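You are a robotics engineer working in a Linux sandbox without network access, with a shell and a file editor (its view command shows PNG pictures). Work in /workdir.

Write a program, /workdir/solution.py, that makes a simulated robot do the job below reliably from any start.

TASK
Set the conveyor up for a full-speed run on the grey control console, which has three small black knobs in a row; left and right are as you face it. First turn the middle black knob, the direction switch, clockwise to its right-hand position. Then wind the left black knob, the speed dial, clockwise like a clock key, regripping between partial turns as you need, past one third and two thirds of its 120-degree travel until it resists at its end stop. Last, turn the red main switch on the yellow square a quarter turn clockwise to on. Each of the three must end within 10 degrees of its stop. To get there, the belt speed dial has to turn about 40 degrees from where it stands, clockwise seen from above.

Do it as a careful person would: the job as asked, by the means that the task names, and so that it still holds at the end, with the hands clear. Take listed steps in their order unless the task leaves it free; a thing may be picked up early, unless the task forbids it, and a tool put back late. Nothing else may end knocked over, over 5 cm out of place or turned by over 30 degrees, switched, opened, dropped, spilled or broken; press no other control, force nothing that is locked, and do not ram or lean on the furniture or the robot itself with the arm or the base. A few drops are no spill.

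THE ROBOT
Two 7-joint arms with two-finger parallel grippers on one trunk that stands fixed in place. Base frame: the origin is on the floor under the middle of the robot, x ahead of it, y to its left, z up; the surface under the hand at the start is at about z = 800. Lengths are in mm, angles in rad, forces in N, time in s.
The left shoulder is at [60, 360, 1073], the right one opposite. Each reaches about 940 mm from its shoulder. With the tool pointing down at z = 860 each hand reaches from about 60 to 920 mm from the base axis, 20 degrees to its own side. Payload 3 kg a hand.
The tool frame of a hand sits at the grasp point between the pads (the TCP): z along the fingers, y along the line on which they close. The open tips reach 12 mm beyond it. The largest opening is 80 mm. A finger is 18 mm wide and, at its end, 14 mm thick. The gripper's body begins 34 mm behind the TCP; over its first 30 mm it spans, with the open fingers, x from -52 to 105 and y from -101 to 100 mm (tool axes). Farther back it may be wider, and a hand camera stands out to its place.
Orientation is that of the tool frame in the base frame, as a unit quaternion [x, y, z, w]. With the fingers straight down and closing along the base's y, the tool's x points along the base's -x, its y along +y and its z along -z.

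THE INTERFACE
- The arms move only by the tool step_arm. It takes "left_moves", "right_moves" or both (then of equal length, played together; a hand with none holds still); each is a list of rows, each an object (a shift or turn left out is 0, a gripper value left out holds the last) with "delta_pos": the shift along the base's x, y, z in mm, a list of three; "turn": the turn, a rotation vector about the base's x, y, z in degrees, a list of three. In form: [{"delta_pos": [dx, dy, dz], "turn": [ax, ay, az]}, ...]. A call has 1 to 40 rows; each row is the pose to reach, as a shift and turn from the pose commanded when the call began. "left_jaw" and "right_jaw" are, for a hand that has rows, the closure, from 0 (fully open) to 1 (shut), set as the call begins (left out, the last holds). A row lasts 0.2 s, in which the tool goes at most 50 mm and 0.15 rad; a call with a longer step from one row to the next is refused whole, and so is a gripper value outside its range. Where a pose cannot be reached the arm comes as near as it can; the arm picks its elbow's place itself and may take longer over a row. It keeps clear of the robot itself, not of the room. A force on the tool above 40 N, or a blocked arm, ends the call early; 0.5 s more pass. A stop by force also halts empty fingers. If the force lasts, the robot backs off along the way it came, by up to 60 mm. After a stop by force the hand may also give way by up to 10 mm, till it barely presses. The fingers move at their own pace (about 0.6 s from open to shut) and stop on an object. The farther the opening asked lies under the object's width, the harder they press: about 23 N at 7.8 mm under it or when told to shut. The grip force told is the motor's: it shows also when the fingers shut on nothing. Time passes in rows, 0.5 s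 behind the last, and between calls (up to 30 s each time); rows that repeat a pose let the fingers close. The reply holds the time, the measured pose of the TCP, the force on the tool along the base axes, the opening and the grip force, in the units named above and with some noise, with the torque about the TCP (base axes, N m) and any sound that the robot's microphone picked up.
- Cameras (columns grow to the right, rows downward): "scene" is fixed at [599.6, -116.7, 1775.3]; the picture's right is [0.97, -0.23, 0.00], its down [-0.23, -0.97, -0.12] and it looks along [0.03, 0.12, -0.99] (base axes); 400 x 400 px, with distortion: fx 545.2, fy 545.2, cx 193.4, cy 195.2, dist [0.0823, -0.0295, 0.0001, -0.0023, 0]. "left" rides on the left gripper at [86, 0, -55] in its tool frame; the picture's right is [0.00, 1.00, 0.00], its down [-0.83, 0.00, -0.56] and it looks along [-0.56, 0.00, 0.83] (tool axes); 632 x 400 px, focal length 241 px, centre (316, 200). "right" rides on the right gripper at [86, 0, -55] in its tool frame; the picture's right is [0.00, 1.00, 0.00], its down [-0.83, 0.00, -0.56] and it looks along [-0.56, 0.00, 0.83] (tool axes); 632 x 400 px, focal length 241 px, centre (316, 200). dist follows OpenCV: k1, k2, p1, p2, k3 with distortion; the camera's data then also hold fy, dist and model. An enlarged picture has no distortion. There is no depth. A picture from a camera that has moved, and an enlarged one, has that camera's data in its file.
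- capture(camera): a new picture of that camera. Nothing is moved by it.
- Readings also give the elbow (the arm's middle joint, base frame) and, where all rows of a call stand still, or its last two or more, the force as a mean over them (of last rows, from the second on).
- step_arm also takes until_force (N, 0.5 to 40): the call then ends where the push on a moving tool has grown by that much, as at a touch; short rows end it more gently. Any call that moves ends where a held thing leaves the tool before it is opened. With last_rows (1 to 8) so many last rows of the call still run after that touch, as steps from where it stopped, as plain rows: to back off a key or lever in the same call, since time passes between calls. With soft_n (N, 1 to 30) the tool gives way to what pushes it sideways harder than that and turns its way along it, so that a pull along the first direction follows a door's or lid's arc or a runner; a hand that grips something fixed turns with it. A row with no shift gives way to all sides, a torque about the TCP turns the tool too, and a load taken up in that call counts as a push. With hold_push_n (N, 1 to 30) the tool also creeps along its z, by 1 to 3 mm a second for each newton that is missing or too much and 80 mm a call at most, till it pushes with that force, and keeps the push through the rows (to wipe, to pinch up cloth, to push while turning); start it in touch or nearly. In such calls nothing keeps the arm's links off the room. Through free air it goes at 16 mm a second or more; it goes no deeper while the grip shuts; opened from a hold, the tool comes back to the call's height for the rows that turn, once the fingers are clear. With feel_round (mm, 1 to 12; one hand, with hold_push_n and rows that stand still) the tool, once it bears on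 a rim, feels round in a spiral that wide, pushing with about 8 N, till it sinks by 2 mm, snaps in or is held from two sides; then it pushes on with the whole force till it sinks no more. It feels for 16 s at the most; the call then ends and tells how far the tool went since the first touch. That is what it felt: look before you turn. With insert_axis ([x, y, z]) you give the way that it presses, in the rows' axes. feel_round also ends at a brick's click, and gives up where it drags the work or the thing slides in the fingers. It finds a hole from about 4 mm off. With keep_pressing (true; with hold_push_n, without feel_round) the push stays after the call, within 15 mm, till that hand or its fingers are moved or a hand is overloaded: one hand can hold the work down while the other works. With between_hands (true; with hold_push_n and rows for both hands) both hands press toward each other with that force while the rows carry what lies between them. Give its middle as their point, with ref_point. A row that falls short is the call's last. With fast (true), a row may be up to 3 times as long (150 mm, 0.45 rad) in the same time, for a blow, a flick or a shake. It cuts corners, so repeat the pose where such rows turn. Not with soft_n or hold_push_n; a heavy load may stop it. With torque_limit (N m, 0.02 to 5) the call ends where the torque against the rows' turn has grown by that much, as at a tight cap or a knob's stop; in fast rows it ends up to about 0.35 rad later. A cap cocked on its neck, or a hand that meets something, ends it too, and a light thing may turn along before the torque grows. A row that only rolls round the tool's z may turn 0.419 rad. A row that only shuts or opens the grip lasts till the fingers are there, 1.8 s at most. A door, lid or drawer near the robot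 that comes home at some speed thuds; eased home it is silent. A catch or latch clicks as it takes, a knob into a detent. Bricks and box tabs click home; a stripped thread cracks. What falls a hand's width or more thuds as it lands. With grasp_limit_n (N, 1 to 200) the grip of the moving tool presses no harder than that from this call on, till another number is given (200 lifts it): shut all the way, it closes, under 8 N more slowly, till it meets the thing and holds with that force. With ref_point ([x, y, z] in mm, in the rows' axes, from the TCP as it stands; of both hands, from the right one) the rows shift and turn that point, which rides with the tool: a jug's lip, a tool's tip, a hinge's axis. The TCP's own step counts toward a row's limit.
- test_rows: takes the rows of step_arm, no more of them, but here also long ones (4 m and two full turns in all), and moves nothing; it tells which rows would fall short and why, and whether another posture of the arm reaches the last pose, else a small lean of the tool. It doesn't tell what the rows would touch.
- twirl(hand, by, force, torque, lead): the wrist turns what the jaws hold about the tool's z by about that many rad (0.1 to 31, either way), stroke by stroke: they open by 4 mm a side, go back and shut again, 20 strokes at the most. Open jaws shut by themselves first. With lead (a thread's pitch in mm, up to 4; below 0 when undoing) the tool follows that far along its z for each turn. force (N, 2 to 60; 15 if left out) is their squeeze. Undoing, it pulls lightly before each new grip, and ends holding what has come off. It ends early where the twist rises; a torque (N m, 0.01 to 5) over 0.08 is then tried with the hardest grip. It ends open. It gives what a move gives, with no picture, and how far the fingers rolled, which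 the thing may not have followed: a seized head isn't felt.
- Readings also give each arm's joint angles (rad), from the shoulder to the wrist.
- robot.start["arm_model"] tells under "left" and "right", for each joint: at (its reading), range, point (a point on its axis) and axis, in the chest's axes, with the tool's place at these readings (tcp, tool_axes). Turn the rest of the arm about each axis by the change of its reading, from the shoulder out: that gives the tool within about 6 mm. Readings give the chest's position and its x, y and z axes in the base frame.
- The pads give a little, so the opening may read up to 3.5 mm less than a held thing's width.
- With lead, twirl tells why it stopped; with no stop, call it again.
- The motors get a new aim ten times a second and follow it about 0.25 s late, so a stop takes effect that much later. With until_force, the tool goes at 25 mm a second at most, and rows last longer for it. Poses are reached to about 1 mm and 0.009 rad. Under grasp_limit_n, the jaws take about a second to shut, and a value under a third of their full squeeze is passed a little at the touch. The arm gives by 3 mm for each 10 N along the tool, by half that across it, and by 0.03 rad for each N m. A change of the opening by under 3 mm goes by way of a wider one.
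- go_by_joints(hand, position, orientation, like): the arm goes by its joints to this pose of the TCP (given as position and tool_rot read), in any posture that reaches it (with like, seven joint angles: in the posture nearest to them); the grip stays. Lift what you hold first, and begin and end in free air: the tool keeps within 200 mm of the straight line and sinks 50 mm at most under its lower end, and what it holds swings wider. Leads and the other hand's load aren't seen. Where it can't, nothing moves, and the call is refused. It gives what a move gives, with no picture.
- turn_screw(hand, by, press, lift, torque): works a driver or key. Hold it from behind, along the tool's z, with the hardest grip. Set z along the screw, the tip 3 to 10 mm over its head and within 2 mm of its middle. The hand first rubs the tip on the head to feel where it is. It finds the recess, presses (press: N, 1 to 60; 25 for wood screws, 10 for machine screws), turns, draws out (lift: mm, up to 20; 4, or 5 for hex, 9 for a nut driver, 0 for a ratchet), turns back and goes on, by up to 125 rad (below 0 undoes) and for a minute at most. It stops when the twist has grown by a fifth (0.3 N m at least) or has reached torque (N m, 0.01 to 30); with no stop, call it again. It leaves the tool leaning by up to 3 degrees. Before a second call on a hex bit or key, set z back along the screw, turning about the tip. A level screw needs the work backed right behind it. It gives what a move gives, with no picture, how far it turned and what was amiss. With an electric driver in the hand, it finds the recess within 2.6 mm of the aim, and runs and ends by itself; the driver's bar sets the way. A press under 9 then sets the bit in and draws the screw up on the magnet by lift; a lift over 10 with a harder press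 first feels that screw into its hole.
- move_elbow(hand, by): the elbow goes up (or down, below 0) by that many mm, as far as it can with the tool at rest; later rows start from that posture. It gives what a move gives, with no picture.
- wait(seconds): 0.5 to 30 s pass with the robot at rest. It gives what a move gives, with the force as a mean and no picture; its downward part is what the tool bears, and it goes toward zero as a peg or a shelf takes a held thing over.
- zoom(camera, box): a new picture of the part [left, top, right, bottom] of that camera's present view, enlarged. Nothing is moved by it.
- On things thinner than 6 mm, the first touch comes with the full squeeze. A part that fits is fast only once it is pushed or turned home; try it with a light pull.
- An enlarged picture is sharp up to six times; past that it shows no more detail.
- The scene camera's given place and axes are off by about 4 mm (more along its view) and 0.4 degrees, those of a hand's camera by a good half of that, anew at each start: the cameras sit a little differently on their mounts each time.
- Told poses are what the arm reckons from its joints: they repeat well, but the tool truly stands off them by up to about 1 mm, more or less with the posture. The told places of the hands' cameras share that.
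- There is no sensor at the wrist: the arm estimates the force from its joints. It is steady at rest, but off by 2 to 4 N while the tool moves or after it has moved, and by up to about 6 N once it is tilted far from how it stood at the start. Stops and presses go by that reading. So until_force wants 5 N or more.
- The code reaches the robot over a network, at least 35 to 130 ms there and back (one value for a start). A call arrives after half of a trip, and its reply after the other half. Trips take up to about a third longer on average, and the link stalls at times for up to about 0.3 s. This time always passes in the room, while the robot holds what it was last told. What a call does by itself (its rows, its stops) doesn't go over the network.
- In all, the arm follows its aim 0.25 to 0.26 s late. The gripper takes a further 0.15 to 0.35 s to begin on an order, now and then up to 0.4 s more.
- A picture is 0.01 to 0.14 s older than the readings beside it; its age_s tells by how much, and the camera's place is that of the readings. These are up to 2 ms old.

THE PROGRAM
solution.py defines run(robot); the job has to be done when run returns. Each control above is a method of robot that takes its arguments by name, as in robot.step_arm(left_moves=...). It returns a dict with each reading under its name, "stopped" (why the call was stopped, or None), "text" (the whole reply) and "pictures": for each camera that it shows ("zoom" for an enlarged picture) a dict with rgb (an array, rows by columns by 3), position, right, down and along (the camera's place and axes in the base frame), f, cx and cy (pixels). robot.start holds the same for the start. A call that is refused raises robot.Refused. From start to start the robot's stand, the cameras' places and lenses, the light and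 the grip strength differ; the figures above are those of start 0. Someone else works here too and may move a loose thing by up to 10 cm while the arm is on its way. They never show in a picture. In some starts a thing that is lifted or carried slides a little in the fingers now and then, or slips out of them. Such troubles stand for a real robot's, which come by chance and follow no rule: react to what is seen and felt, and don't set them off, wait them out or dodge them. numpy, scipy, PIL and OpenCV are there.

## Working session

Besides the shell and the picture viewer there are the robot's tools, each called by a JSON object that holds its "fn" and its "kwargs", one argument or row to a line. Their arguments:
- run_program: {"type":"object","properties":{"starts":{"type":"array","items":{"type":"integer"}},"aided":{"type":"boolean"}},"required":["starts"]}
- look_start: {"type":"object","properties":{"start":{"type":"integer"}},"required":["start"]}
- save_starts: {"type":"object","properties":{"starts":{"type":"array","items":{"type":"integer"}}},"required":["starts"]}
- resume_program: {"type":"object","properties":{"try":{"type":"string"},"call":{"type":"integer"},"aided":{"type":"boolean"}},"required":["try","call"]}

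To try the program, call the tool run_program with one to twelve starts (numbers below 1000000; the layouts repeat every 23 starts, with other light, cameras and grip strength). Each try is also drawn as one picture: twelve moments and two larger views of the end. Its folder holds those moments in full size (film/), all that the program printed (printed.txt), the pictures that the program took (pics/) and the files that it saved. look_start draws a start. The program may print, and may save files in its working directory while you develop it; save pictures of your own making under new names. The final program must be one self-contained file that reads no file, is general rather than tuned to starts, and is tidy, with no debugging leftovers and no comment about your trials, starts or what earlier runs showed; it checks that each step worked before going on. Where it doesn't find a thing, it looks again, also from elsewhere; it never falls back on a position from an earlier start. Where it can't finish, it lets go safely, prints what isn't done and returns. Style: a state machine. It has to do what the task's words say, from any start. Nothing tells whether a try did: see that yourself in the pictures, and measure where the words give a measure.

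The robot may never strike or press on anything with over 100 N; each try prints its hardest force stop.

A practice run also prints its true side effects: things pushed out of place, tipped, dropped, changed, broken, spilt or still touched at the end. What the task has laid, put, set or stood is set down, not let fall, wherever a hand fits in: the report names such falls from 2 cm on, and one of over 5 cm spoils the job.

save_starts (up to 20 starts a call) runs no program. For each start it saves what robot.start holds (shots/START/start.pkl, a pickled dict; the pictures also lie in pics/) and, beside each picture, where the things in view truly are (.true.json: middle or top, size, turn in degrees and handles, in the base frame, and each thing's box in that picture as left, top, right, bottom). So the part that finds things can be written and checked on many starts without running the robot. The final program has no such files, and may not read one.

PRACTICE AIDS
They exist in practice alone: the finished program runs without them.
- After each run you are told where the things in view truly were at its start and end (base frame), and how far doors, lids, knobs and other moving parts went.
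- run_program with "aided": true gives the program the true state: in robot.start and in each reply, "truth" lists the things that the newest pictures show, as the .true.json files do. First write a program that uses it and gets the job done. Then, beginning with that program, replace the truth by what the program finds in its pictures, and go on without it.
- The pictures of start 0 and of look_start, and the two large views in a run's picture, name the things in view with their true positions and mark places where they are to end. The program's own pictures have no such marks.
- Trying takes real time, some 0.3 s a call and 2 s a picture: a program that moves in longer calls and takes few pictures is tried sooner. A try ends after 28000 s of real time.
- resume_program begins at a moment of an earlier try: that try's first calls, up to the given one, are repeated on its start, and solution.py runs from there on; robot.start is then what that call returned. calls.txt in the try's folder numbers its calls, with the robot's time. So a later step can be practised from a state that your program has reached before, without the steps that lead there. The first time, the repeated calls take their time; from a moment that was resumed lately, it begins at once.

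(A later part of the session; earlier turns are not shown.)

View /workdir/pics/scenes.png

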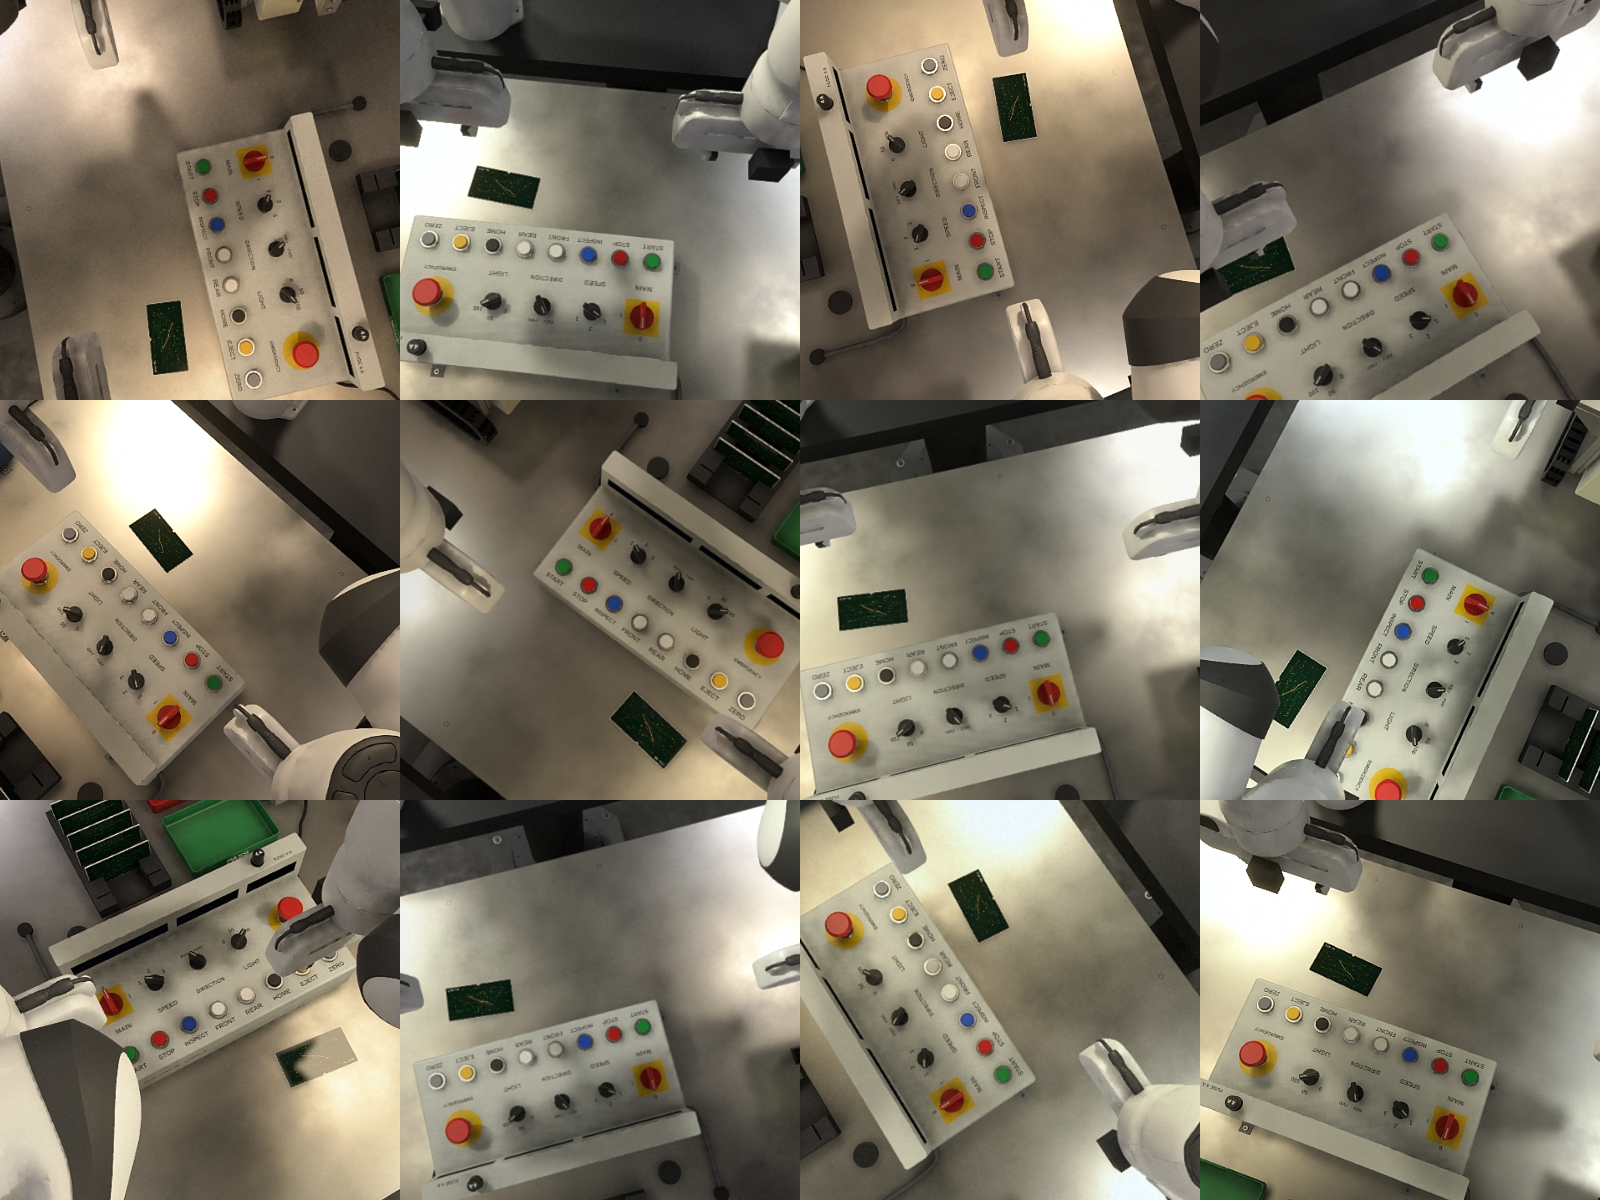

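View /workdir/pics/rights.png

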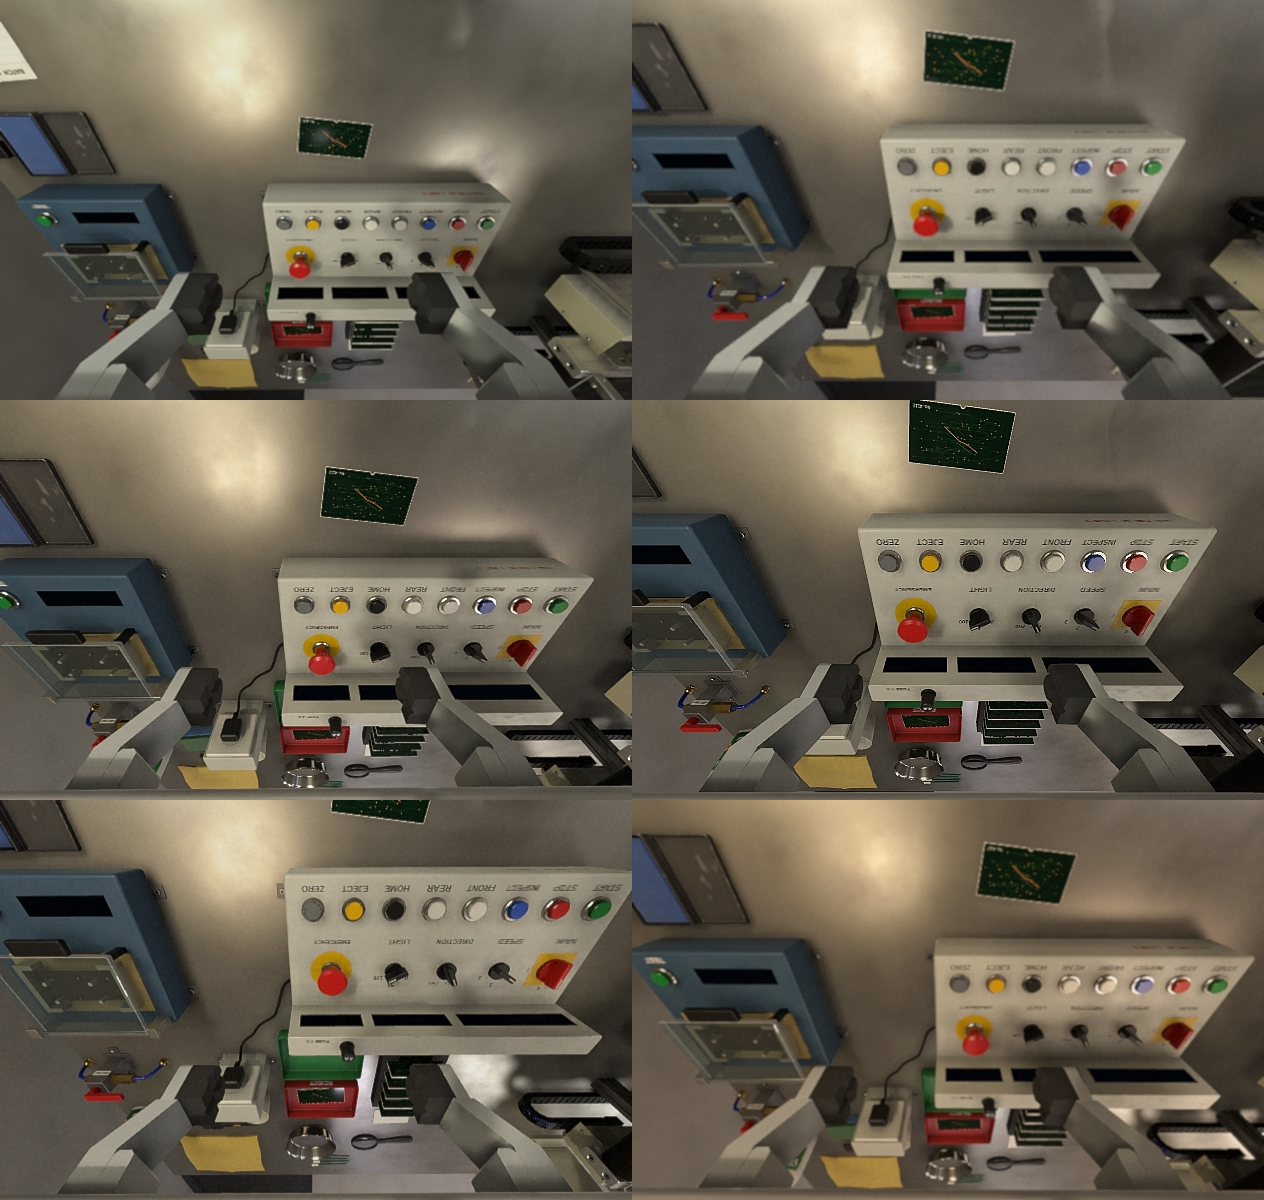

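```bash
cd /workdir; cat > solution.py <<'E'
import numpy as np, pickle
from scipy.spatial.transform import Rotation as R
def run(robot):
    st=robot.start
    T={t['name']:t for t in st['truth']} if isinstance(st['truth'],list) else None
    print(type(st['truth']))
    k=np.array(T['belt direction switch']['pivot'])
    P=np.array(st['right_position']); Q=R.from_quat(st['right_tool_rot'])
    D=R.from_quat([0,1,0,0])
    out=[]
    def go(p,q):
        nonlocal P,Q
        d=np.array(p)-P; rv=(q*Q.inv()).as_rotvec()
        n=int(max(1,np.ceil(np.linalg.norm(d)/35),np.ceil(np.linalg.norm(rv)/0.12)))
        rows=[{'delta_pos':list(d*(i+1)/n),'turn':list(np.degrees(rv)*(i+1)/n)} for i in range(n)]
        r=robot.step_arm(right_moves=rows+[rows[-1]]*2)
        P,Q=np.array(p,float),q
        print(r['text'], list(r['pictures']))
        return r
    def snap(zs=()):
        r=robot.capture(camera='right'); out.append(r['pictures']['right'])
        for b in zs:
            r=robot.zoom(camera='right',box=b); out.append(r['pictures']['zoom']); print(r['text'], r['pictures']['zoom']['rgb'].shape)
    go(k+[-80,40,170],D); snap([[216,150,416,300]])
    go(k+[-40,0,110],D); snap([[216,150,416,300]])
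    go(k+[-40,75,110],D); snap([[216,150,416,300]])
    go(k+[-40,150,110],D); snap([[216,150,416,300]])
    go(k+[0,75,130],D); snap([[216,100,416,250]])
    go(k+[60,75,150],R.from_rotvec([0,np.radians(20),0])*D); snap([[216,100,416,250]])
    go(k+[-90,75,100],R.from_rotvec([0,np.radians(-20),0])*D); snap([[216,100,416,250]])
    pickle.dump(out,open('probe.pkl','wb'))
E
```

```text
(no output)
```

{"fn": "run_program", "kwargs": {
  "starts": [1],
  "aided": true
}}

```text
start 1: the program ran to its end; ended at 16 s after 21 calls; force stops 0; side effects: none; picture: runs/003_start1/film.png
truly, at the start (base frame, mm): belt direction switch middle [685.0, -125.0, 880.0], turned to -30.0 degrees (shut -30.0, open 30.0); belt speed dial middle [685.0, -50.0, 880.0], turned to -60.0 degrees (shut -60.0, open 60.0); main switch middle [685.0, 25.0, 879.0], turned to 0.0 degrees (shut 0.0, open 90.0); belt start button middle [600.0, 35.0, 877.0], slid to -0.0 (shut 0.0, open 3.0); eject button middle [600.0, -265.0, 877.0], slid to -0.0 (shut 0.0, open 3.0); shuttle home button middle [600.0, -215.0, 877.0], slid to -0.0 (shut 0.0, open 3.0); belt stop button middle [600.0, -15.0, 877.0], slid to -0.0 (shut 0.0, open 3.0); counter zero button middle [600.0, -315.0, 877.0], slid to -0.0 (shut 0.0, open 3.0); rear shuttle send button middle [600.0, -165.0, 877.0], slid to -0.0 (shut 0.0, open 3.0); emergency stop middle [685.0, -290.0, 900.0], slid to 0.0 (shut 0.0, open 8.0); fuse carrier middle [762.0, -270.0, 946.0], turned -90.0 degrees; front shuttle send button middle [600.0, -115.0, 877.0], slid to -0.0 (shut 0.0, open 3.0); inspect button middle [600.0, -65.0, 877.0], slid to -0.0 (shut 0.0, open 3.0); light dial middle [685.0, -200.0,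 880.0], turned to 60.0 degrees (shut -60.0, open 60.0); scratched circuit board middle [475.0, -230.0, 801.0], turned -96.0 degrees; front fixture plate middle [740.0, 449.0, 1000.0], slid to 0.0 (shut 0.0, open 932.0)
truly, at the end (base frame, mm): belt direction switch middle [685.0, -125.0, 880.0], turned to -30.0 degrees (shut -30.0, open 30.0); belt speed dial middle [685.0, -50.0, 880.0], turned to -60.0 degrees (shut -60.0, open 60.0); main switch middle [685.0, 25.0, 879.0], turned to 0.0 degrees (shut 0.0, open 90.0); inspect button middle [600.0, -65.0, 877.0], slid to -0.0 (shut 0.0, open 3.0); belt stop button middle [600.0, -15.0, 877.0], slid to -0.0 (shut 0.0, open 3.0); front shuttle send button middle [600.0, -115.0, 877.0], slid to -0.0 (shut 0.0, open 3.0); belt start button middle [600.0, 35.0, 877.0], slid to -0.0 (shut 0.0, open 3.0); rear shuttle send button middle [600.0, -165.0, 877.0], slid to -0.0 (shut 0.0, open 3.0); shuttle home button middle [600.0, -215.0, 877.0], slid to -0.0 (shut 0.0, open 3.0); light dial middle [685.0, -200.0, 880.0], turned to 60.0 degrees (shut -60.0, open 60.0); eject button middle [600.0, -265.0, 877.0], slid to -0.0 (shut 0.0, open 3.0); scratched circuit board middle [475.0, -230.0, 801.0], turned -96.0 degrees; emergency stop middle [685.0, -290.0, 900.0], slid to 0.0 (shut 0.0, open 8.0); counter zero button middle [600.0, -315.0, 877.0], slid to -0.0 (shut 0.0, open 3.0); fuse carrier middle [762.0, -270.0, 946.0], turned -90.0 degrees; circuit board middle [927.0, -100.0, 837.0], turned -90.0 degrees
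truly, parts that move: belt direction switch turns from -30 (shut) to 30 (open) degrees: -30 at the start, -30 to -30 on the way, -30 at the end; belt speed dial turns from -60 (shut) to 60 (open) degrees: -60 at the start, -60 to -60 on the way, -60 at the end; main switch turns from 0 (shut) to 90 (open) degrees: 0 at the start, 0 to 0 on the way, 0 at the end; belt start button slides from 0 (shut) to 3 (open) mm: -0 at the start, -0 to -0 on the way, -0 at the end; eject button slides from 0 (shut) to 3 (open) mm: -0 at the start, -0 to -0 on the way, -0 at the end; shuttle home button slides from 0 (shut) to 3 (open) mm: -0 at the start, -0 to -0 on the way, -0 at the end; belt stop button slides from 0 (shut) to 3 (open) mm: -0 at the start, -0 to -0 on the way, -0 at the end; counter zero button slides from 0 (shut) to 3 (open) mm: -0 at the start, -0 to -0 on the way, -0 at the end
_elbow: [92.0, 337.9, 1396.9]
right_position: [685.1, -62.3, 1000.7]
right_tool_rot: [0.0, 1.0, 0.0, 0.0]
right_wrist_force: [-1.6, 0.6, 0.4]
right_mean force: [-1.04, 0.14, 0.13]
right_moment: [0.08, -0.1, 0.01]
right_grip_width: 80.1
right_grip_force: 0.2
right_joint angles: [-0.452, 1.178, 1.491, 1.461, -1.173, 1.539, 0.986]
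right_elbow: [361.1, -414.9, 1188.1]
right joints allow a turn about the tool's z of: [1.396, -4.538]
chest position: [-0.0, -0.1, 1073.0]
chest axes: [[1.0, -0.0001, 0.0], [0.0001, 1.0, 0.0], [0.0, 0.0, 1.0]] []
2.67 times; it has an f, cx and cy of its own (400, 632, 3)
time_s: 12.7
left_position: [508.2, 124.0, 1091.9]
left_tool_rot: [0.001, 1.0, 0.0, 0.0]
left_wrist_force: [1.3, 1.3, 0.2]
left_moment: [-0.17, 0.08, 0.05]
left_grip_width: 80.1
left_grip_force: 0.0
left_joint angles: [0.384, -0.138, 0.096, 2.173, 0.014, 1.105, 0.473]
left_elbow: [92.0, 339.0, 1396.9]
right_position: [729.4, -62.4, 1015.0]
right_tool_rot: [-0.001, 0.991, 0.001, -0.131]
right_wrist_force: [0.3, 0.1, -0.4]
right_moment: [0.04, 0.01, 0.16]
right_grip_width: 80.1
right_grip_force: 0.1
right_joint angles: [0.028, 1.258, 1.349, 0.599, -1.051, 1.918, 0.653]
right_elbow: [364.1, -271.0, 1153.0]
right hand out of reach, approached as far as the arm can: row 3 (row 3: the arm is stretched; short by 16.0 mm and 0.087 rad)
right joints allow a turn about the tool's z of: [1.396, -4.189]
chest position: [-0.0, 0.0, 1073.0]
chest axes: [[1.0, 0.0002, 0.0], [-0.0002, 1.0, 0.0], [0.0, 0.0, 1.0]] []
2.67 times; it has an f, cx and cy of its own (400, 632, 3)
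time_s: 15.4
left_position: [508.1, 123.7, 1092.0]
left_tool_rot: [0.001, 1.0, 0.0, 0.0]
left_wrist_force: [0.3, -0.4, 0.1]
left_mean force: [-0.32, -0.34, -0.14]
left_moment: [0.08, -0.02, -0.01]
left_grip_width: 80.1
left_grip_force: 0.0
left_joint angles: [0.384, -0.14, 0.098, 2.175, 0.014, 1.105, 0.473]
left_elbow: [92.0, 338.1, 1397.1]
right_position: [579.3, -62.9, 965.2]
right_tool_rot: [-0.001, 0.976, 0.002, 0.216]
right_wrist_force: [-0.7, 1.9, 0.8]
right_mean force: [0.09, 2.06, 0.68]
right_moment: [-0.13, 0.09, 0.05]
right_grip_width: 80.1
right_grip_force: 0.1
right_joint angles: [-0.784, 1.037, 1.541, 2.164, -1.581, 1.173, 1.459]
right_elbow: [311.9, -494.0, 1231.8]
right joints allow a turn about the tool's z of: [0.524, -5.061]
chest position: [-0.0, -0.1, 1073.0]
chest axes: [[1.0, -0.0001, 0.0], [0.0001, 1.0, 0.0], [0.0, 0.0, 1.0]] []
2.67 times; it has an f, cx and cy of its own (400, 632, 3)
```

```bash
cd /workdir; ls -R runs/003_start1 | head -60; cat runs/003_start1/calls.txt | cut -c1-200; grep -E "right_pos|reach|allow" runs/003_start1/printed.txt; python3 -c "
import pickle,numpy as np
from PIL import Image
o=pickle.load(open('runs/003_start1/probe.pkl','rb'))
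ims=[p['rgb'] for p in o]
Image.fromarray(np.vstack([np.hstack(ims[i*2:i*2+2]) for i in range(4)])).save('pics/a.png')
Image.fromarray(np.vstack([np.hstack(ims[i*2:i*2+2]) for i in range(4,7)])).save('pics/b.png')
for p in o: print({k:v for k,v in p.items() if k!='rgb'})
"
```

```text
runs/003_start1:
calls.txt
film
film.png
pics
printed.txt
probe.pkl
solution.py

runs/003_start1/film:
00_0s.png
01_0s.png
02_6s.png
03_6s.png
04_6s.png
05_6s.png
06_11s.png
07_11s.png
08_11s.png
09_11s.png
10_16s.png
11_16s.png

runs/003_start1/pics:
000_left.json
000_left.png
000_right.json
000_right.png
000_scene.json
000_scene.png
002_right.json
002_right.png
003_zoom.json
003_zoom.png
005_right.json
005_right.png
006_zoom.json
006_zoom.png
009_right.json
009_right.png
010_zoom.json
010_zoom.png
012_right.json
012_right.png
013_zoom.json
013_zoom.png
016_right.json
016_right.png
017_zoom.json
017_zoom.png
019_right.json
019_right.png
020_zoom.json
020_zoom.png
022_right.json
022_right.png
023_zoom.json
023_zoom.png
1 2.2 s step_arm
2 2.3 s capture
3 2.4 s zoom
4 4.0 s step_arm
5 4.2 s capture
6 4.3 s zoom
7 5.9 s step_arm
8 6.0 s capture
9 6.1 s zoom
10 9.3 s step_arm
11 9.4 s capture
12 9.6 s zoom
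13 11.2 s step_arm
14 11.3 s capture
15 11.4 s zoom
16 12.7 s step_arm
17 12.8 s capture
18 12.9 s zoom
19 15.4 s step_arm
20 15.5 s capture
21 15.6 s zoom
right_position: [604.7, -84.7, 1040.4]
right joints allow a turn about the tool's z of: [1.571, -4.189]
right_position: [645.5, -125.2, 979.9]
right joints allow a turn about the tool's z of: [1.745, -4.538]
right_position: [645.4, -49.6, 980.3]
right joints allow a turn about the tool's z of: [0.0, -4.538]
right_position: [645.3, 12.2, 980.4]
right hand out of reach, approached as far as the arm can: row 3 (row 3: the arm would meet the other arm; short by 12.0 mm and 0.0 rad)
right joints allow a turn about the tool's z of: [0.175, -4.712]
right_position: [685.1, -62.3, 1000.7]
right joints allow a turn about the tool's z of: [1.396, -4.538]
right_position: [729.4, -62.4, 1015.0]
right hand out of reach, approached as far as the arm can: row 3 (row 3: the arm is stretched; short by 16.0 mm and 0.087 rad)
right joints allow a turn about the tool's z of: [1.396, -4.189]
right_position: [579.3, -62.9, 965.2]
right joints allow a turn about the tool's z of: [0.524, -5.061]
{'position': array([ 519.2,  -85.2, 1094.4]), 'right': array([ 6.e-04,  1.e+00, -1.e-03]), 'down': array([8.266e-01, 1.000e-04, 5.628e-01]), 'along': array([ 0.5628, -0.0012, -0.8266]), 'f': 240.7, 'cx': 316.0, 'cy': 200.0, 'age_s': 0.112}
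{'position': array([ 519.1,  -85.2, 1094.5]), 'right': array([ 6.e-04,  1.e+00, -9.e-04]), 'down': array([ 0.8265, -0.    ,  0.5629]), 'along': array([ 0.5629, -0.0011, -0.8265]), 'f': 641.8, 'cx': 316.0, 'cy': 133.3, 'age_s': 0.099}
{'position': array([ 559.7, -125.4, 1034.1]), 'right': array([ 4.e-04,  1.e+00, -9.e-04]), 'down': array([8.264e-01, 1.000e-04, 5.631e-01]), 'along': array([ 0.5631, -0.001 , -0.8264]), 'f': 240.7, 'cx': 316.0, 'cy': 200.0, 'age_s': 0.101}
{'position': array([ 559.7, -125.4, 1034.1]), 'right': array([ 4.e-04,  1.e+00, -9.e-04]), 'down': array([8.264e-01, 1.000e-04, 5.631e-01]), 'along': array([ 0.5631, -0.001 , -0.8264]), 'f': 641.8, 'cx': 316.0, 'cy': 133.3, 'age_s': 0.091}
{'position': array([ 559.6,  -50.3, 1034.2]), 'right': array([ 6.e-04,  1.e+00, -7.e-04]), 'down': array([ 8.263e-01, -2.000e-04,  5.631e-01]), 'along': array([ 0.5631, -0.0009, -0.8263]), 'f': 240.7, 'cx': 316.0, 'cy': 200.0, 'age_s': 0.112}
{'position': array([ 559.6,  -50.2, 1034.2]), 'right': array([ 5.e-04,  1.e+00, -7.e-04]), 'down': array([ 8.264e-01, -1.000e-04,  5.631e-01]), 'along': array([ 0.5631, -0.0009, -0.8264]), 'f': 641.8, 'cx': 316.0, 'cy': 133.3, 'age_s': 0.102}
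{'position': array([ 559.7,   12.1, 1034.4]), 'right': array([ 3.0e-04,  1.0e+00, -1.1e-03]), 'down': array([8.267e-01, 4.000e-04, 5.627e-01]), 'along': array([ 0.5627, -0.0011, -0.8267]), 'f': 240.7, 'cx': 316.0, 'cy': 200.0, 'age_s': 0.112}
{'position': array([ 559.6,   12. , 1034.5]), 'right': array([ 4.e-04,  1.e+00, -9.e-04]), 'down': array([8.266e-01, 2.000e-04, 5.628e-01]), 'along': array([ 0.5628, -0.001 , -0.8266]), 'f': 641.8, 'cx': 316.0, 'cy': 133.3, 'age_s': 0.098}
{'position': array([ 599.4,  -62.7, 1054.6]), 'right': array([ 4.0e-04,  1.0e+00, -1.1e-03]), 'down': array([8.266e-01, 3.000e-04, 5.627e-01]), 'along': array([ 0.5627, -0.001 , -0.8266]), 'f': 240.7, 'cx': 316.0, 'cy': 200.0, 'age_s': 0.096}
{'position': array([ 599.4,  -62.7, 1054.7]), 'right': array([ 5.0e-04,  1.0e+00, -1.1e-03]), 'down': array([8.266e-01, 2.000e-04, 5.627e-01]), 'along': array([ 0.5627, -0.0011, -0.8266]), 'f': 641.8, 'cx': 316.0, 'cy': 266.7, 'age_s': 0.096}
{'position': array([ 660.7,  -62.1, 1089.7]), 'right': array([-2.7e-03,  1.0e+00,  4.0e-04]), 'down': array([0.9448, 0.0024, 0.3275]), 'along': array([ 0.3275,  0.0013, -0.9448]), 'f': 240.7, 'cx': 316.0, 'cy': 200.0, 'age_s': 0.098}
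{'position': array([ 660.9,  -62.6, 1089.5]), 'right': array([-1.7e-03,  1.0e+00, -8.0e-04]), 'down': array([0.9447, 0.002 , 0.3279]), 'along': array([ 3.279e-01, -2.000e-04, -9.447e-01]), 'f': 641.8, 'cx': 316.0, 'cy': 266.7, 'age_s': 0.088}
{'position': array([478.7, -63.6, 978.1]), 'right': array([-0.004 ,  1.    ,  0.0025]), 'down': array([ 0.5132, -0.    ,  0.8583]), 'along': array([ 0.8583,  0.0047, -0.5132]), 'f': 240.7, 'cx': 316.0, 'cy': 200.0, 'age_s': 0.113}
{'position': array([478.7, -63.6, 978.1]), 'right': array([-0.0039,  1.    ,  0.0025]), 'down': array([ 5.133e-01, -1.000e-04,  8.582e-01]), 'along': array([ 0.8582,  0.0046, -0.5133]), 'f': 641.8, 'cx': 316.0, 'cy': 266.7, 'age_s': 0.09}
```

View /workdir/pics/a.png

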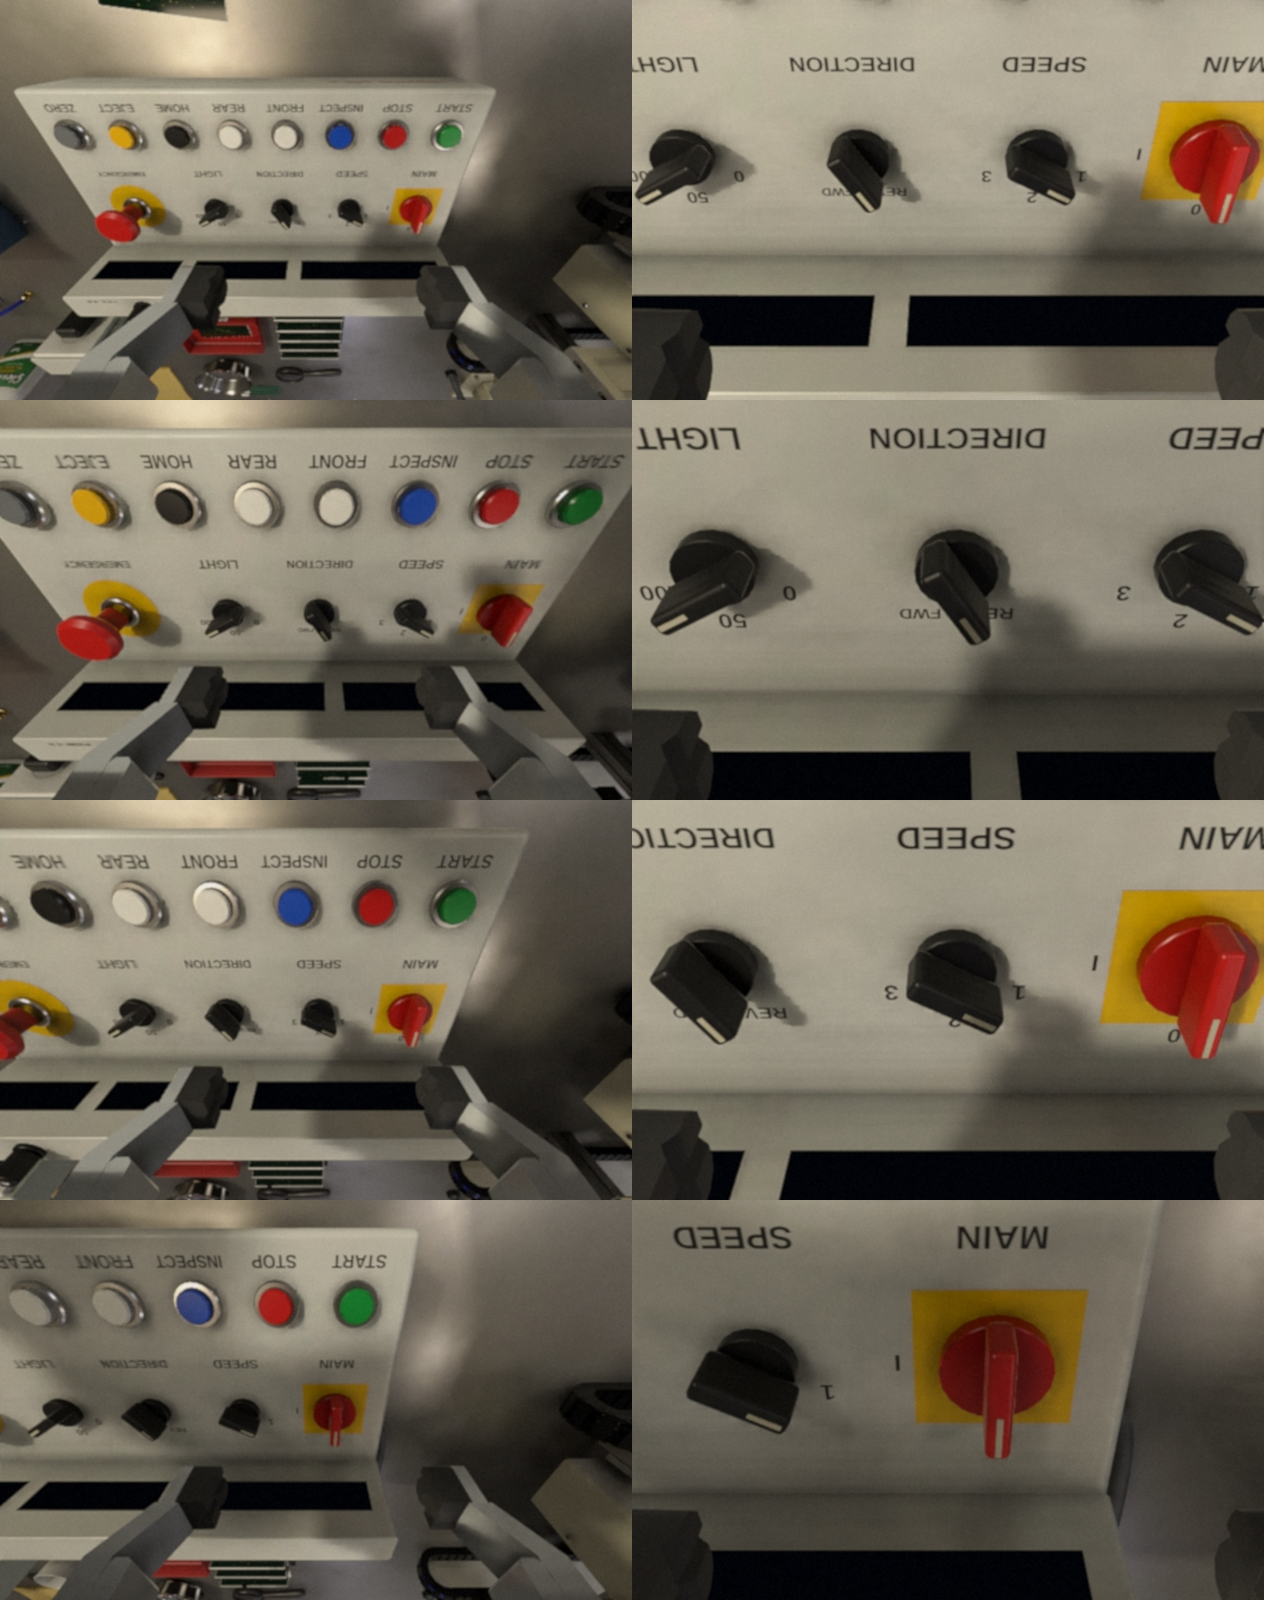

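View /workdir/pics/b.png

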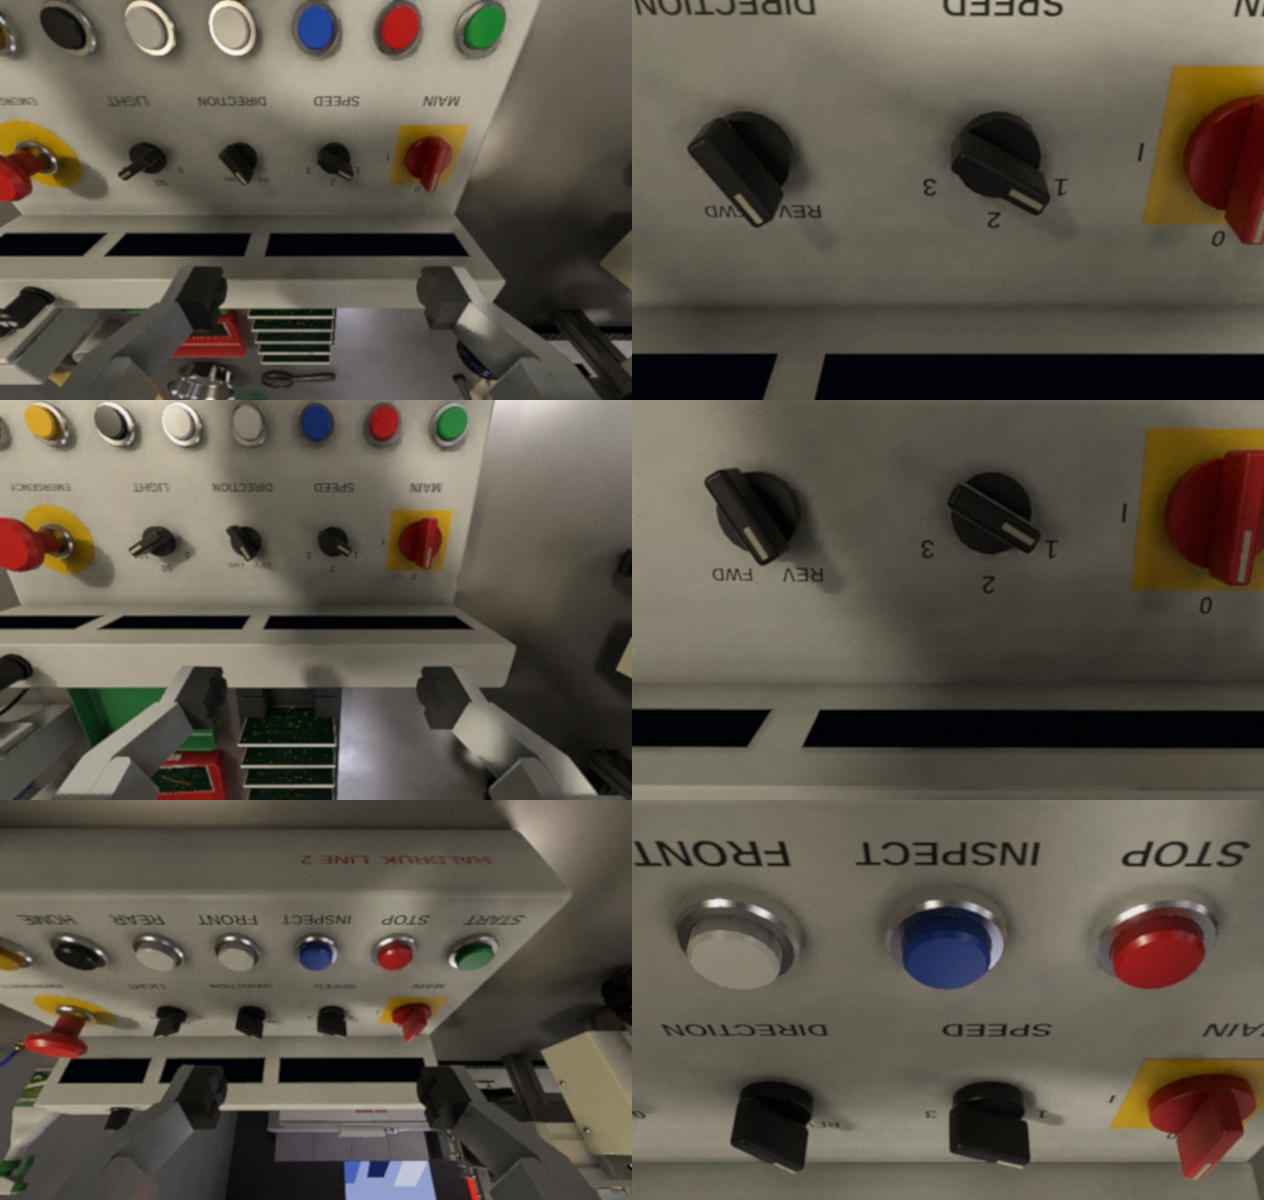

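```bash
cd /workdir; cat > geo.py <<'E'
import pickle,numpy as np
o=pickle.load(open('runs/003_start1/probe.pkl','rb'))
def ray(p,u,v):
    d=p['along']+p['right']*(u-p['cx'])/p['f']+p['down']*(v-p['cy'])/p['f']; return p['position'],d/np.linalg.norm(d)
def tri(*obs):
    A=np.zeros((3,3));b=np.zeros(3)
    for i,u,v in obs:
        c,d=ray(o[i],u,v);M=np.eye(3)-np.outer(d,d);A+=M;b+=M@c
    return np.linalg.solve(A,b).round(1)
def onz(i,u,v,z):
    c,d=ray(o[i],u,v); return (c+d*(z-c[2])/d[2]).round(1)
print('panel top front corner',tri((8,506,279),(10,516,246),(0,465,297)))
print('panel top back corner',tri((8,490,309),(10,508,287),(0,452,316)))
print('panel bottom corner',tri((8,455,215),(10,457,206),(0,438,245)))
print('speed mark',tri((9,397,201),(11,382,134),(5,346,222),(7,133,222)))
print('dir mark',tri((9,116,209),(11,130,146),(3,339,227),(5,72,230)))
print('main mark',tri((11,613,158),(5,578,238),(7,367,238)))
print('yellow corners',[onz(7,*p,870) for p in [(279,90),(455,90),(439,222),(284,222)]])
print('speed disc',[onz(11,*p,874) for p in [(319,113),(399,113),(359,73),(359,154)]])
print('speed fin',[onz(11,*p,892) for p in [(316,104),(329,84),(408,134),(398,153)]])
print('main fin',[onz(7,*p,892) for p in [(354,257),(379,257),(353,143),(384,143)]])
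print('main disc',[onz(7,*p,874) for p in [(308,168),(423,168)]])
E
python3 geo.py
```

```text
panel top front corner [742.4  71.2 945.5]
panel top back corner [769.4  66.  951.8]
panel bottom corner [742.7  73.1 870. ]
speed mark [686.2 -41.5 894.3]
dir mark [ 689.  -119.9  894.4]
main mark [693.3  27.5 893.7]
yellow corners [array([6.561e+02, 8.000e-01, 8.700e+02]), array([656.1,  53. , 870. ]), array([708.3,  53.9, 870. ]), array([7.083e+02, 8.000e-01, 8.700e+02])]
speed disc [array([682.3, -61.8, 874. ]), array([682.3, -35.5, 874. ]), array([669.7, -48.9, 874. ]), array([695.7, -48.3, 874. ])]
speed fin [array([677.9, -62.7, 892. ]), array([672.1, -58.9, 892. ]), array([686.7, -34.8, 892. ]), array([692.5, -37.5, 892. ])]
main fin [array([702.9,  23.6, 892. ]), array([702.9,  31.3, 892. ]), array([659.8,  21.9, 892. ]), array([659.8,  30.3, 892. ])]
main disc [array([682.1,   9.3, 874. ]), array([682.1,  45.4, 874. ])]
```

```bash
cd /workdir; cat > lib_exp.py <<'E'
import numpy as np, pickle
from scipy.spatial.transform import Rotation as R
def ori(a,lean):
    a=np.radians(a);l=np.radians(lean)
    z=np.array([np.sin(l),0,-np.cos(l)]); f=np.array([np.cos(a),-np.sin(a),0])
    y=np.cross(f,z); y/=np.linalg.norm(y)
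    return R.from_matrix(np.column_stack([np.cross(y,z),y,z]))
class Arm:
    def __init__(s,robot,side):
        s.robot=robot;s.side=side;s.r=robot.start; s.sync()
    def sync(s):
        s.P=np.array(s.r[s.side+'_position']);s.Q=R.from_quat(s.r[s.side+'_tool_rot'])
    def rows(s,poses):
        return [{'delta_pos':list(np.array(p)-s.P),'turn':list(np.degrees((q*s.Q.inv()).as_rotvec()))} for p,q in poses]
    def line(s,p,q,mm=35,rad=0.12):
        d=np.array(p)-s.P; rv=(q*s.Q.inv()).as_rotvec()
        n=int(max(1,np.ceil(np.linalg.norm(d)/mm),np.ceil(np.linalg.norm(rv)/rad)))
        return [(s.P+d*(i+1)/n,R.from_rotvec(rv*(i+1)/n)*s.Q) for i in range(n)]
    def play(s,poses,tag='',jaw=None,**kw):
        kw[s.side+'_moves']=s.rows(poses)
        if jaw is not None: kw[s.side+'_jaw']=jaw
        s.r=r=s.robot.step_arm(**kw)
        s.P,s.Q=np.array(poses[-1][0],float),poses[-1][1]
        h=s.side
        e=np.degrees((R.from_quat(r[h+'_tool_rot'])*s.Q.inv()).as_rotvec()).round(1)
        tr={t['name']:t.get('now') for t in r.get('truth',[]) if t['name'] in('belt direction switch','belt speed dial','main switch')}
        extra=[l for l in r['text'].split('\n') if not l.split(':')[0] in r]
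        print(tag,r[h+'_position'],'err',(np.array(r[h+'_position'])-s.P).round(1),e,'F',r.get(h+'_mean force',r[h+'_wrist_force']),'M',r[h+'_moment'],'w',r[h+'_grip_width'],r[h+'_grip_force'],r['stopped'],list(tr.values()),extra, r.get('sound'))
        if r['stopped']: s.sync()
        return r
    def go(s,p,q,tag='',mm=35,rad=0.12,hold=2,**kw):
        L=s.line(p,q,mm,rad); return s.play(L+[L[-1]]*hold,tag,**kw)
E
cat lib_exp.py > solution.py; cat >> solution.py <<'E'
def run(robot):
    T={t['name']:t for t in robot.start['truth']}
    k={n:np.array(T[m]['pivot']) for n,m in [('d','belt direction switch'),('s','belt speed dial'),('m','main switch')]}
    Rr=Arm(robot,'right');L=Arm(robot,'left')
    D=ori(0,0)
    L.go([400,420,1150],D,'park')
    Rr.go(k['d']+[0,0,130],D,'above',jaw=1.0)
    Rr.go(k['d']+[0,0,50],D,'low')
    r=Rr.go(k['d']+[0,0,28],D,'fin top',mm=1,hold=0,until_force=5); print(r['text'])
    Rr.go(k['d']+[0,0,50],D,'up')
    Rr.go(k['d']+[-10,37,50],D,'side')
    Rr.go(k['d']+[-10,37,25],D,'low')
    Rr.go(k['d']+[-10,37,5],D,'deck',mm=1,hold=0,until_force=5)
    Rr.go(k['d']+[0,0,100],D,'up')
    for a in (-90,-45,-30,30):
        Rr.go(k['d']+[0,0,100],ori(a,0),'yaw',jaw=0.65)
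        Rr.go(k['d']+[0,0,60],ori(a,0),'low')
        Rr.go(k['d']+[0,0,26],ori(a,0),'panel %d'%a,mm=1,hold=0,until_force=5)
        Rr.go(k['d']+[0,0,100],ori(a,0),'up')
    Rr.go(k['d']+[0,0,130],D,'above',jaw=1.0)
    Rr.go(k['d']+[60,0,130],ori(0,0),'over panel')
    Rr.go(k['d']+[72,0,105],ori(0,0),'over panel')
    Rr.go(k['d']+[72,0,80],ori(0,0),'panel top',mm=1,hold=0,until_force=5)
    Rr.go(k['d']+[0,0,130],D,'above')
E
```

```text
(no output)
```

{"fn": "run_program", "kwargs": {
  "starts": [1],
  "aided": true
}}

```text
start 1: the program ran to its end; ended at 75 s after 30 calls; force stops 0; side effects: none; picture: runs/004_start1/film.png
truly, at the start (base frame, mm): belt direction switch middle [685.0, -125.0, 880.0], turned to -30.0 degrees (shut -30.0, open 30.0); belt speed dial middle [685.0, -50.0, 880.0], turned to -60.0 degrees (shut -60.0, open 60.0); main switch middle [685.0, 25.0, 879.0], turned to 0.0 degrees (shut 0.0, open 90.0); belt start button middle [600.0, 35.0, 877.0], slid to -0.0 (shut 0.0, open 3.0); eject button middle [600.0, -265.0, 877.0], slid to -0.0 (shut 0.0, open 3.0); shuttle home button middle [600.0, -215.0, 877.0], slid to -0.0 (shut 0.0, open 3.0); belt stop button middle [600.0, -15.0, 877.0], slid to -0.0 (shut 0.0, open 3.0); counter zero button middle [600.0, -315.0, 877.0], slid to -0.0 (shut 0.0, open 3.0); rear shuttle send button middle [600.0, -165.0, 877.0], slid to -0.0 (shut 0.0, open 3.0); emergency stop middle [685.0, -290.0, 900.0], slid to 0.0 (shut 0.0, open 8.0); fuse carrier middle [762.0, -270.0, 946.0], turned -90.0 degrees; front shuttle send button middle [600.0, -115.0, 877.0], slid to -0.0 (shut 0.0, open 3.0); inspect button middle [600.0, -65.0, 877.0], slid to -0.0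 (shut 0.0, open 3.0); light dial middle [685.0, -200.0, 880.0], turned to 60.0 degrees (shut -60.0, open 60.0); scratched circuit board middle [475.0, -230.0, 801.0], turned -96.0 degrees; front fixture plate middle [740.0, 449.0, 1000.0], slid to 0.0 (shut 0.0, open 932.0)
truly, at the end (base frame, mm): belt direction switch middle [685.0, -125.0, 880.0], turned to -30.0 degrees (shut -30.0, open 30.0); belt speed dial middle [685.0, -50.0, 880.0], turned to -60.0 degrees (shut -60.0, open 60.0); main switch middle [685.0, 25.0, 879.0], turned to 0.0 degrees (shut 0.0, open 90.0); light dial middle [685.0, -200.0, 880.0], turned to 60.0 degrees (shut -60.0, open 60.0); front shuttle send button middle [600.0, -115.0, 877.0], slid to -0.0 (shut 0.0, open 3.0); rear shuttle send button middle [600.0, -165.0, 877.0], slid to -0.0 (shut 0.0, open 3.0); inspect button middle [600.0, -65.0, 877.0], slid to -0.0 (shut 0.0, open 3.0); fuse carrier middle [762.0, -270.0, 946.0], turned -90.0 degrees; shuttle home button middle [600.0, -215.0, 877.0], slid to -0.0 (shut 0.0, open 3.0); belt stop button middle [600.0, -15.0, 877.0], slid to -0.0 (shut 0.0, open 3.0); emergency stop middle [685.0, -290.0, 900.0], slid to 0.0 (shut 0.0, open 8.0); eject button middle [600.0, -265.0, 877.0], slid to -0.0 (shut 0.0, open 3.0); belt start button middle [600.0, 35.0, 877.0], slid to -0.0 (shut 0.0, open 3.0); counter zero button middle [600.0, -315.0, 877.0], slid to -0.0 (shut 0.0, open 3.0); circuit board middle [927.0, -100.0, 837.0], turned -90.0 degrees; scratched circuit board middle [475.0, -230.0, 801.0], turned -96.0 degrees
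truly, parts that move: belt direction switch turns from -30 (shut) to 30 (open) degrees: -30 at the start, -30 to -30 on the way, -30 at the end; belt speed dial turns from -60 (shut) to 60 (open) degrees: -60 at the start, -60 to -60 on the way, -60 at the end; main switch turns from 0 (shut) to 90 (open) degrees: 0 at the start, 0 to 0 on the way, 0 at the end; belt start button slides from 0 (shut) to 3 (open) mm: -0 at the start, -0 to -0 on the way, -0 at the end; eject button slides from 0 (shut) to 3 (open) mm: -0 at the start, -0 to -0 on the way, -0 at the end; shuttle home button slides from 0 (shut) to 3 (open) mm: -0 at the start, -0 to -0 on the way, -0 at the end; belt stop button slides from 0 (shut) to 3 (open) mm: -0 at the start, -0 to -0 on the way, -0 at the end; counter zero button slides from 0 (shut) to 3 (open) mm: -0 at the start, -0 to -0 on the way, -0 at the end
 w 28.1 0.0 None [-30.0, -60.0, 0.0] [] None
yaw [684.6, -124.8, 970.2] err [-0.4  0.2  0.2] [ 0.3  0.2 -0.1] F [-0.01, 0.69, 0.5] M [-0.03, -0.04, 0.09] w 28.1 0.0 None [-30.0, -60.0, 0.0] [] None
low [684.8, -125.1, 930.4] err [-0.2 -0.1  0.4] [0.3 0.2 0. ] F [-0.3, 0.66, 1.43] M [0.08, 0.06, 0.12] w 28.1 0.1 None [-30.0, -60.0, 0.0] [] None
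panel -30 [685.5, -124.6, 908.2] err [ 0.5  0.4 12.2] [-0.  -0.4 -0.2] F [-0.4, -0.7, 0.1] M [0.12, -0.03, 0.16] w 28.1 0.0 stopped in row 25 (right hand): the force on the tool changed by as much as was asked; the commanded pose now lies on the row's line, as far along as the tool got [-30.0, -60.0, 0.0] [] None
up [684.5, -125.6, 970.4] err [-0.5 -0.6  0.4] [0.5 0.3 0.3] F [0.01, -0.16, 0.02] M [0.13, 0.01, 0.06] w 28.1 0.1 None [-30.0, -60.0, 0.0] [] None
yaw [684.5, -125.5, 970.8] err [-0.5 -0.5  0.8] [ 0.7 -0.1  0.1] F [-0.04, 1.07, 0.56] M [-0.08, 0.07, 0.08] w 28.1 0.1 None [-30.0, -60.0, 0.0] [] None
low [684.0, -125.6, 930.1] err [-1.  -0.6  0.1] [ 0.7 -0.1  0.1] F [-0.85, 1.07, 0.64] M [-0.1, -0.06, 0.15] w 28.1 0.0 None [-30.0, -60.0, 0.0] [] None
panel 30 [684.3, -125.6, 906.5] err [-0.7 -0.6 10.5] [ 0.7 -0.1  0.1] F [0.2, 0.9, 2.1] M [-0.04, 0.11, 0.12] w 28.1 0.0 stopped in row 27 (right hand): the force on the tool changed by as much as was asked; the commanded pose now lies on the row's line, as far along as the tool got [-30.0, -60.0, 0.0] [] None
up [685.0, -124.8, 970.3] err [0.  0.2 0.3] [ 0.1 -0.   0.1] F [-0.9, -0.28, 1.04] M [0.05, -0.1, 0.12] w 28.1 0.0 None [-30.0, -60.0, 0.0] [] None
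above [685.4, -124.6, 1000.7] err [0.4 0.4 0.7] [0.  0.  0.1] F [-0.8, 0.36, -0.84] M [0.0, -0.12, 0.13] w 0.0 34.8 None [-30.0, -60.0, 0.0] [] None
over panel [745.0, -124.7, 999.9] err [ 0.   0.3 -0.1] [0.  0.  0.1] F [-2.84, 1.27, 0.64] M [-0.02, -0.34, 0.18] w 0.0 35.0 None [-30.0, -60.0, 0.0] [] None
over panel [757.6, -124.6, 974.7] err [ 0.6  0.4 -0.3] [0.  0.  0.1] F [-0.23, 1.15, 0.14] M [-0.05, 0.05, 0.12] w 0.0 34.6 None [-30.0, -60.0, 0.0] [] None
panel top [757.0, -124.7, 957.7] err [0.  0.3 7.7] [0.  0.  0.1] F [-0.1, -0.1, 0.3] M [0.06, -0.04, 0.21] w 0.0 34.9 stopped in row 22 (right hand): the force on the tool changed by as much as was asked; the commanded pose now lies on the row's line, as far along as the tool got [-30.0, -60.0, 0.0] [] None
above [684.7, -125.1, 999.4] err [-0.3 -0.1 -0.6] [0.  0.  0.1] F [-0.03, 0.44, 0.39] M [0.09, -0.03, 0.14] w 0.0 35.2 None [-30.0, -60.0, 0.0] [] None
```

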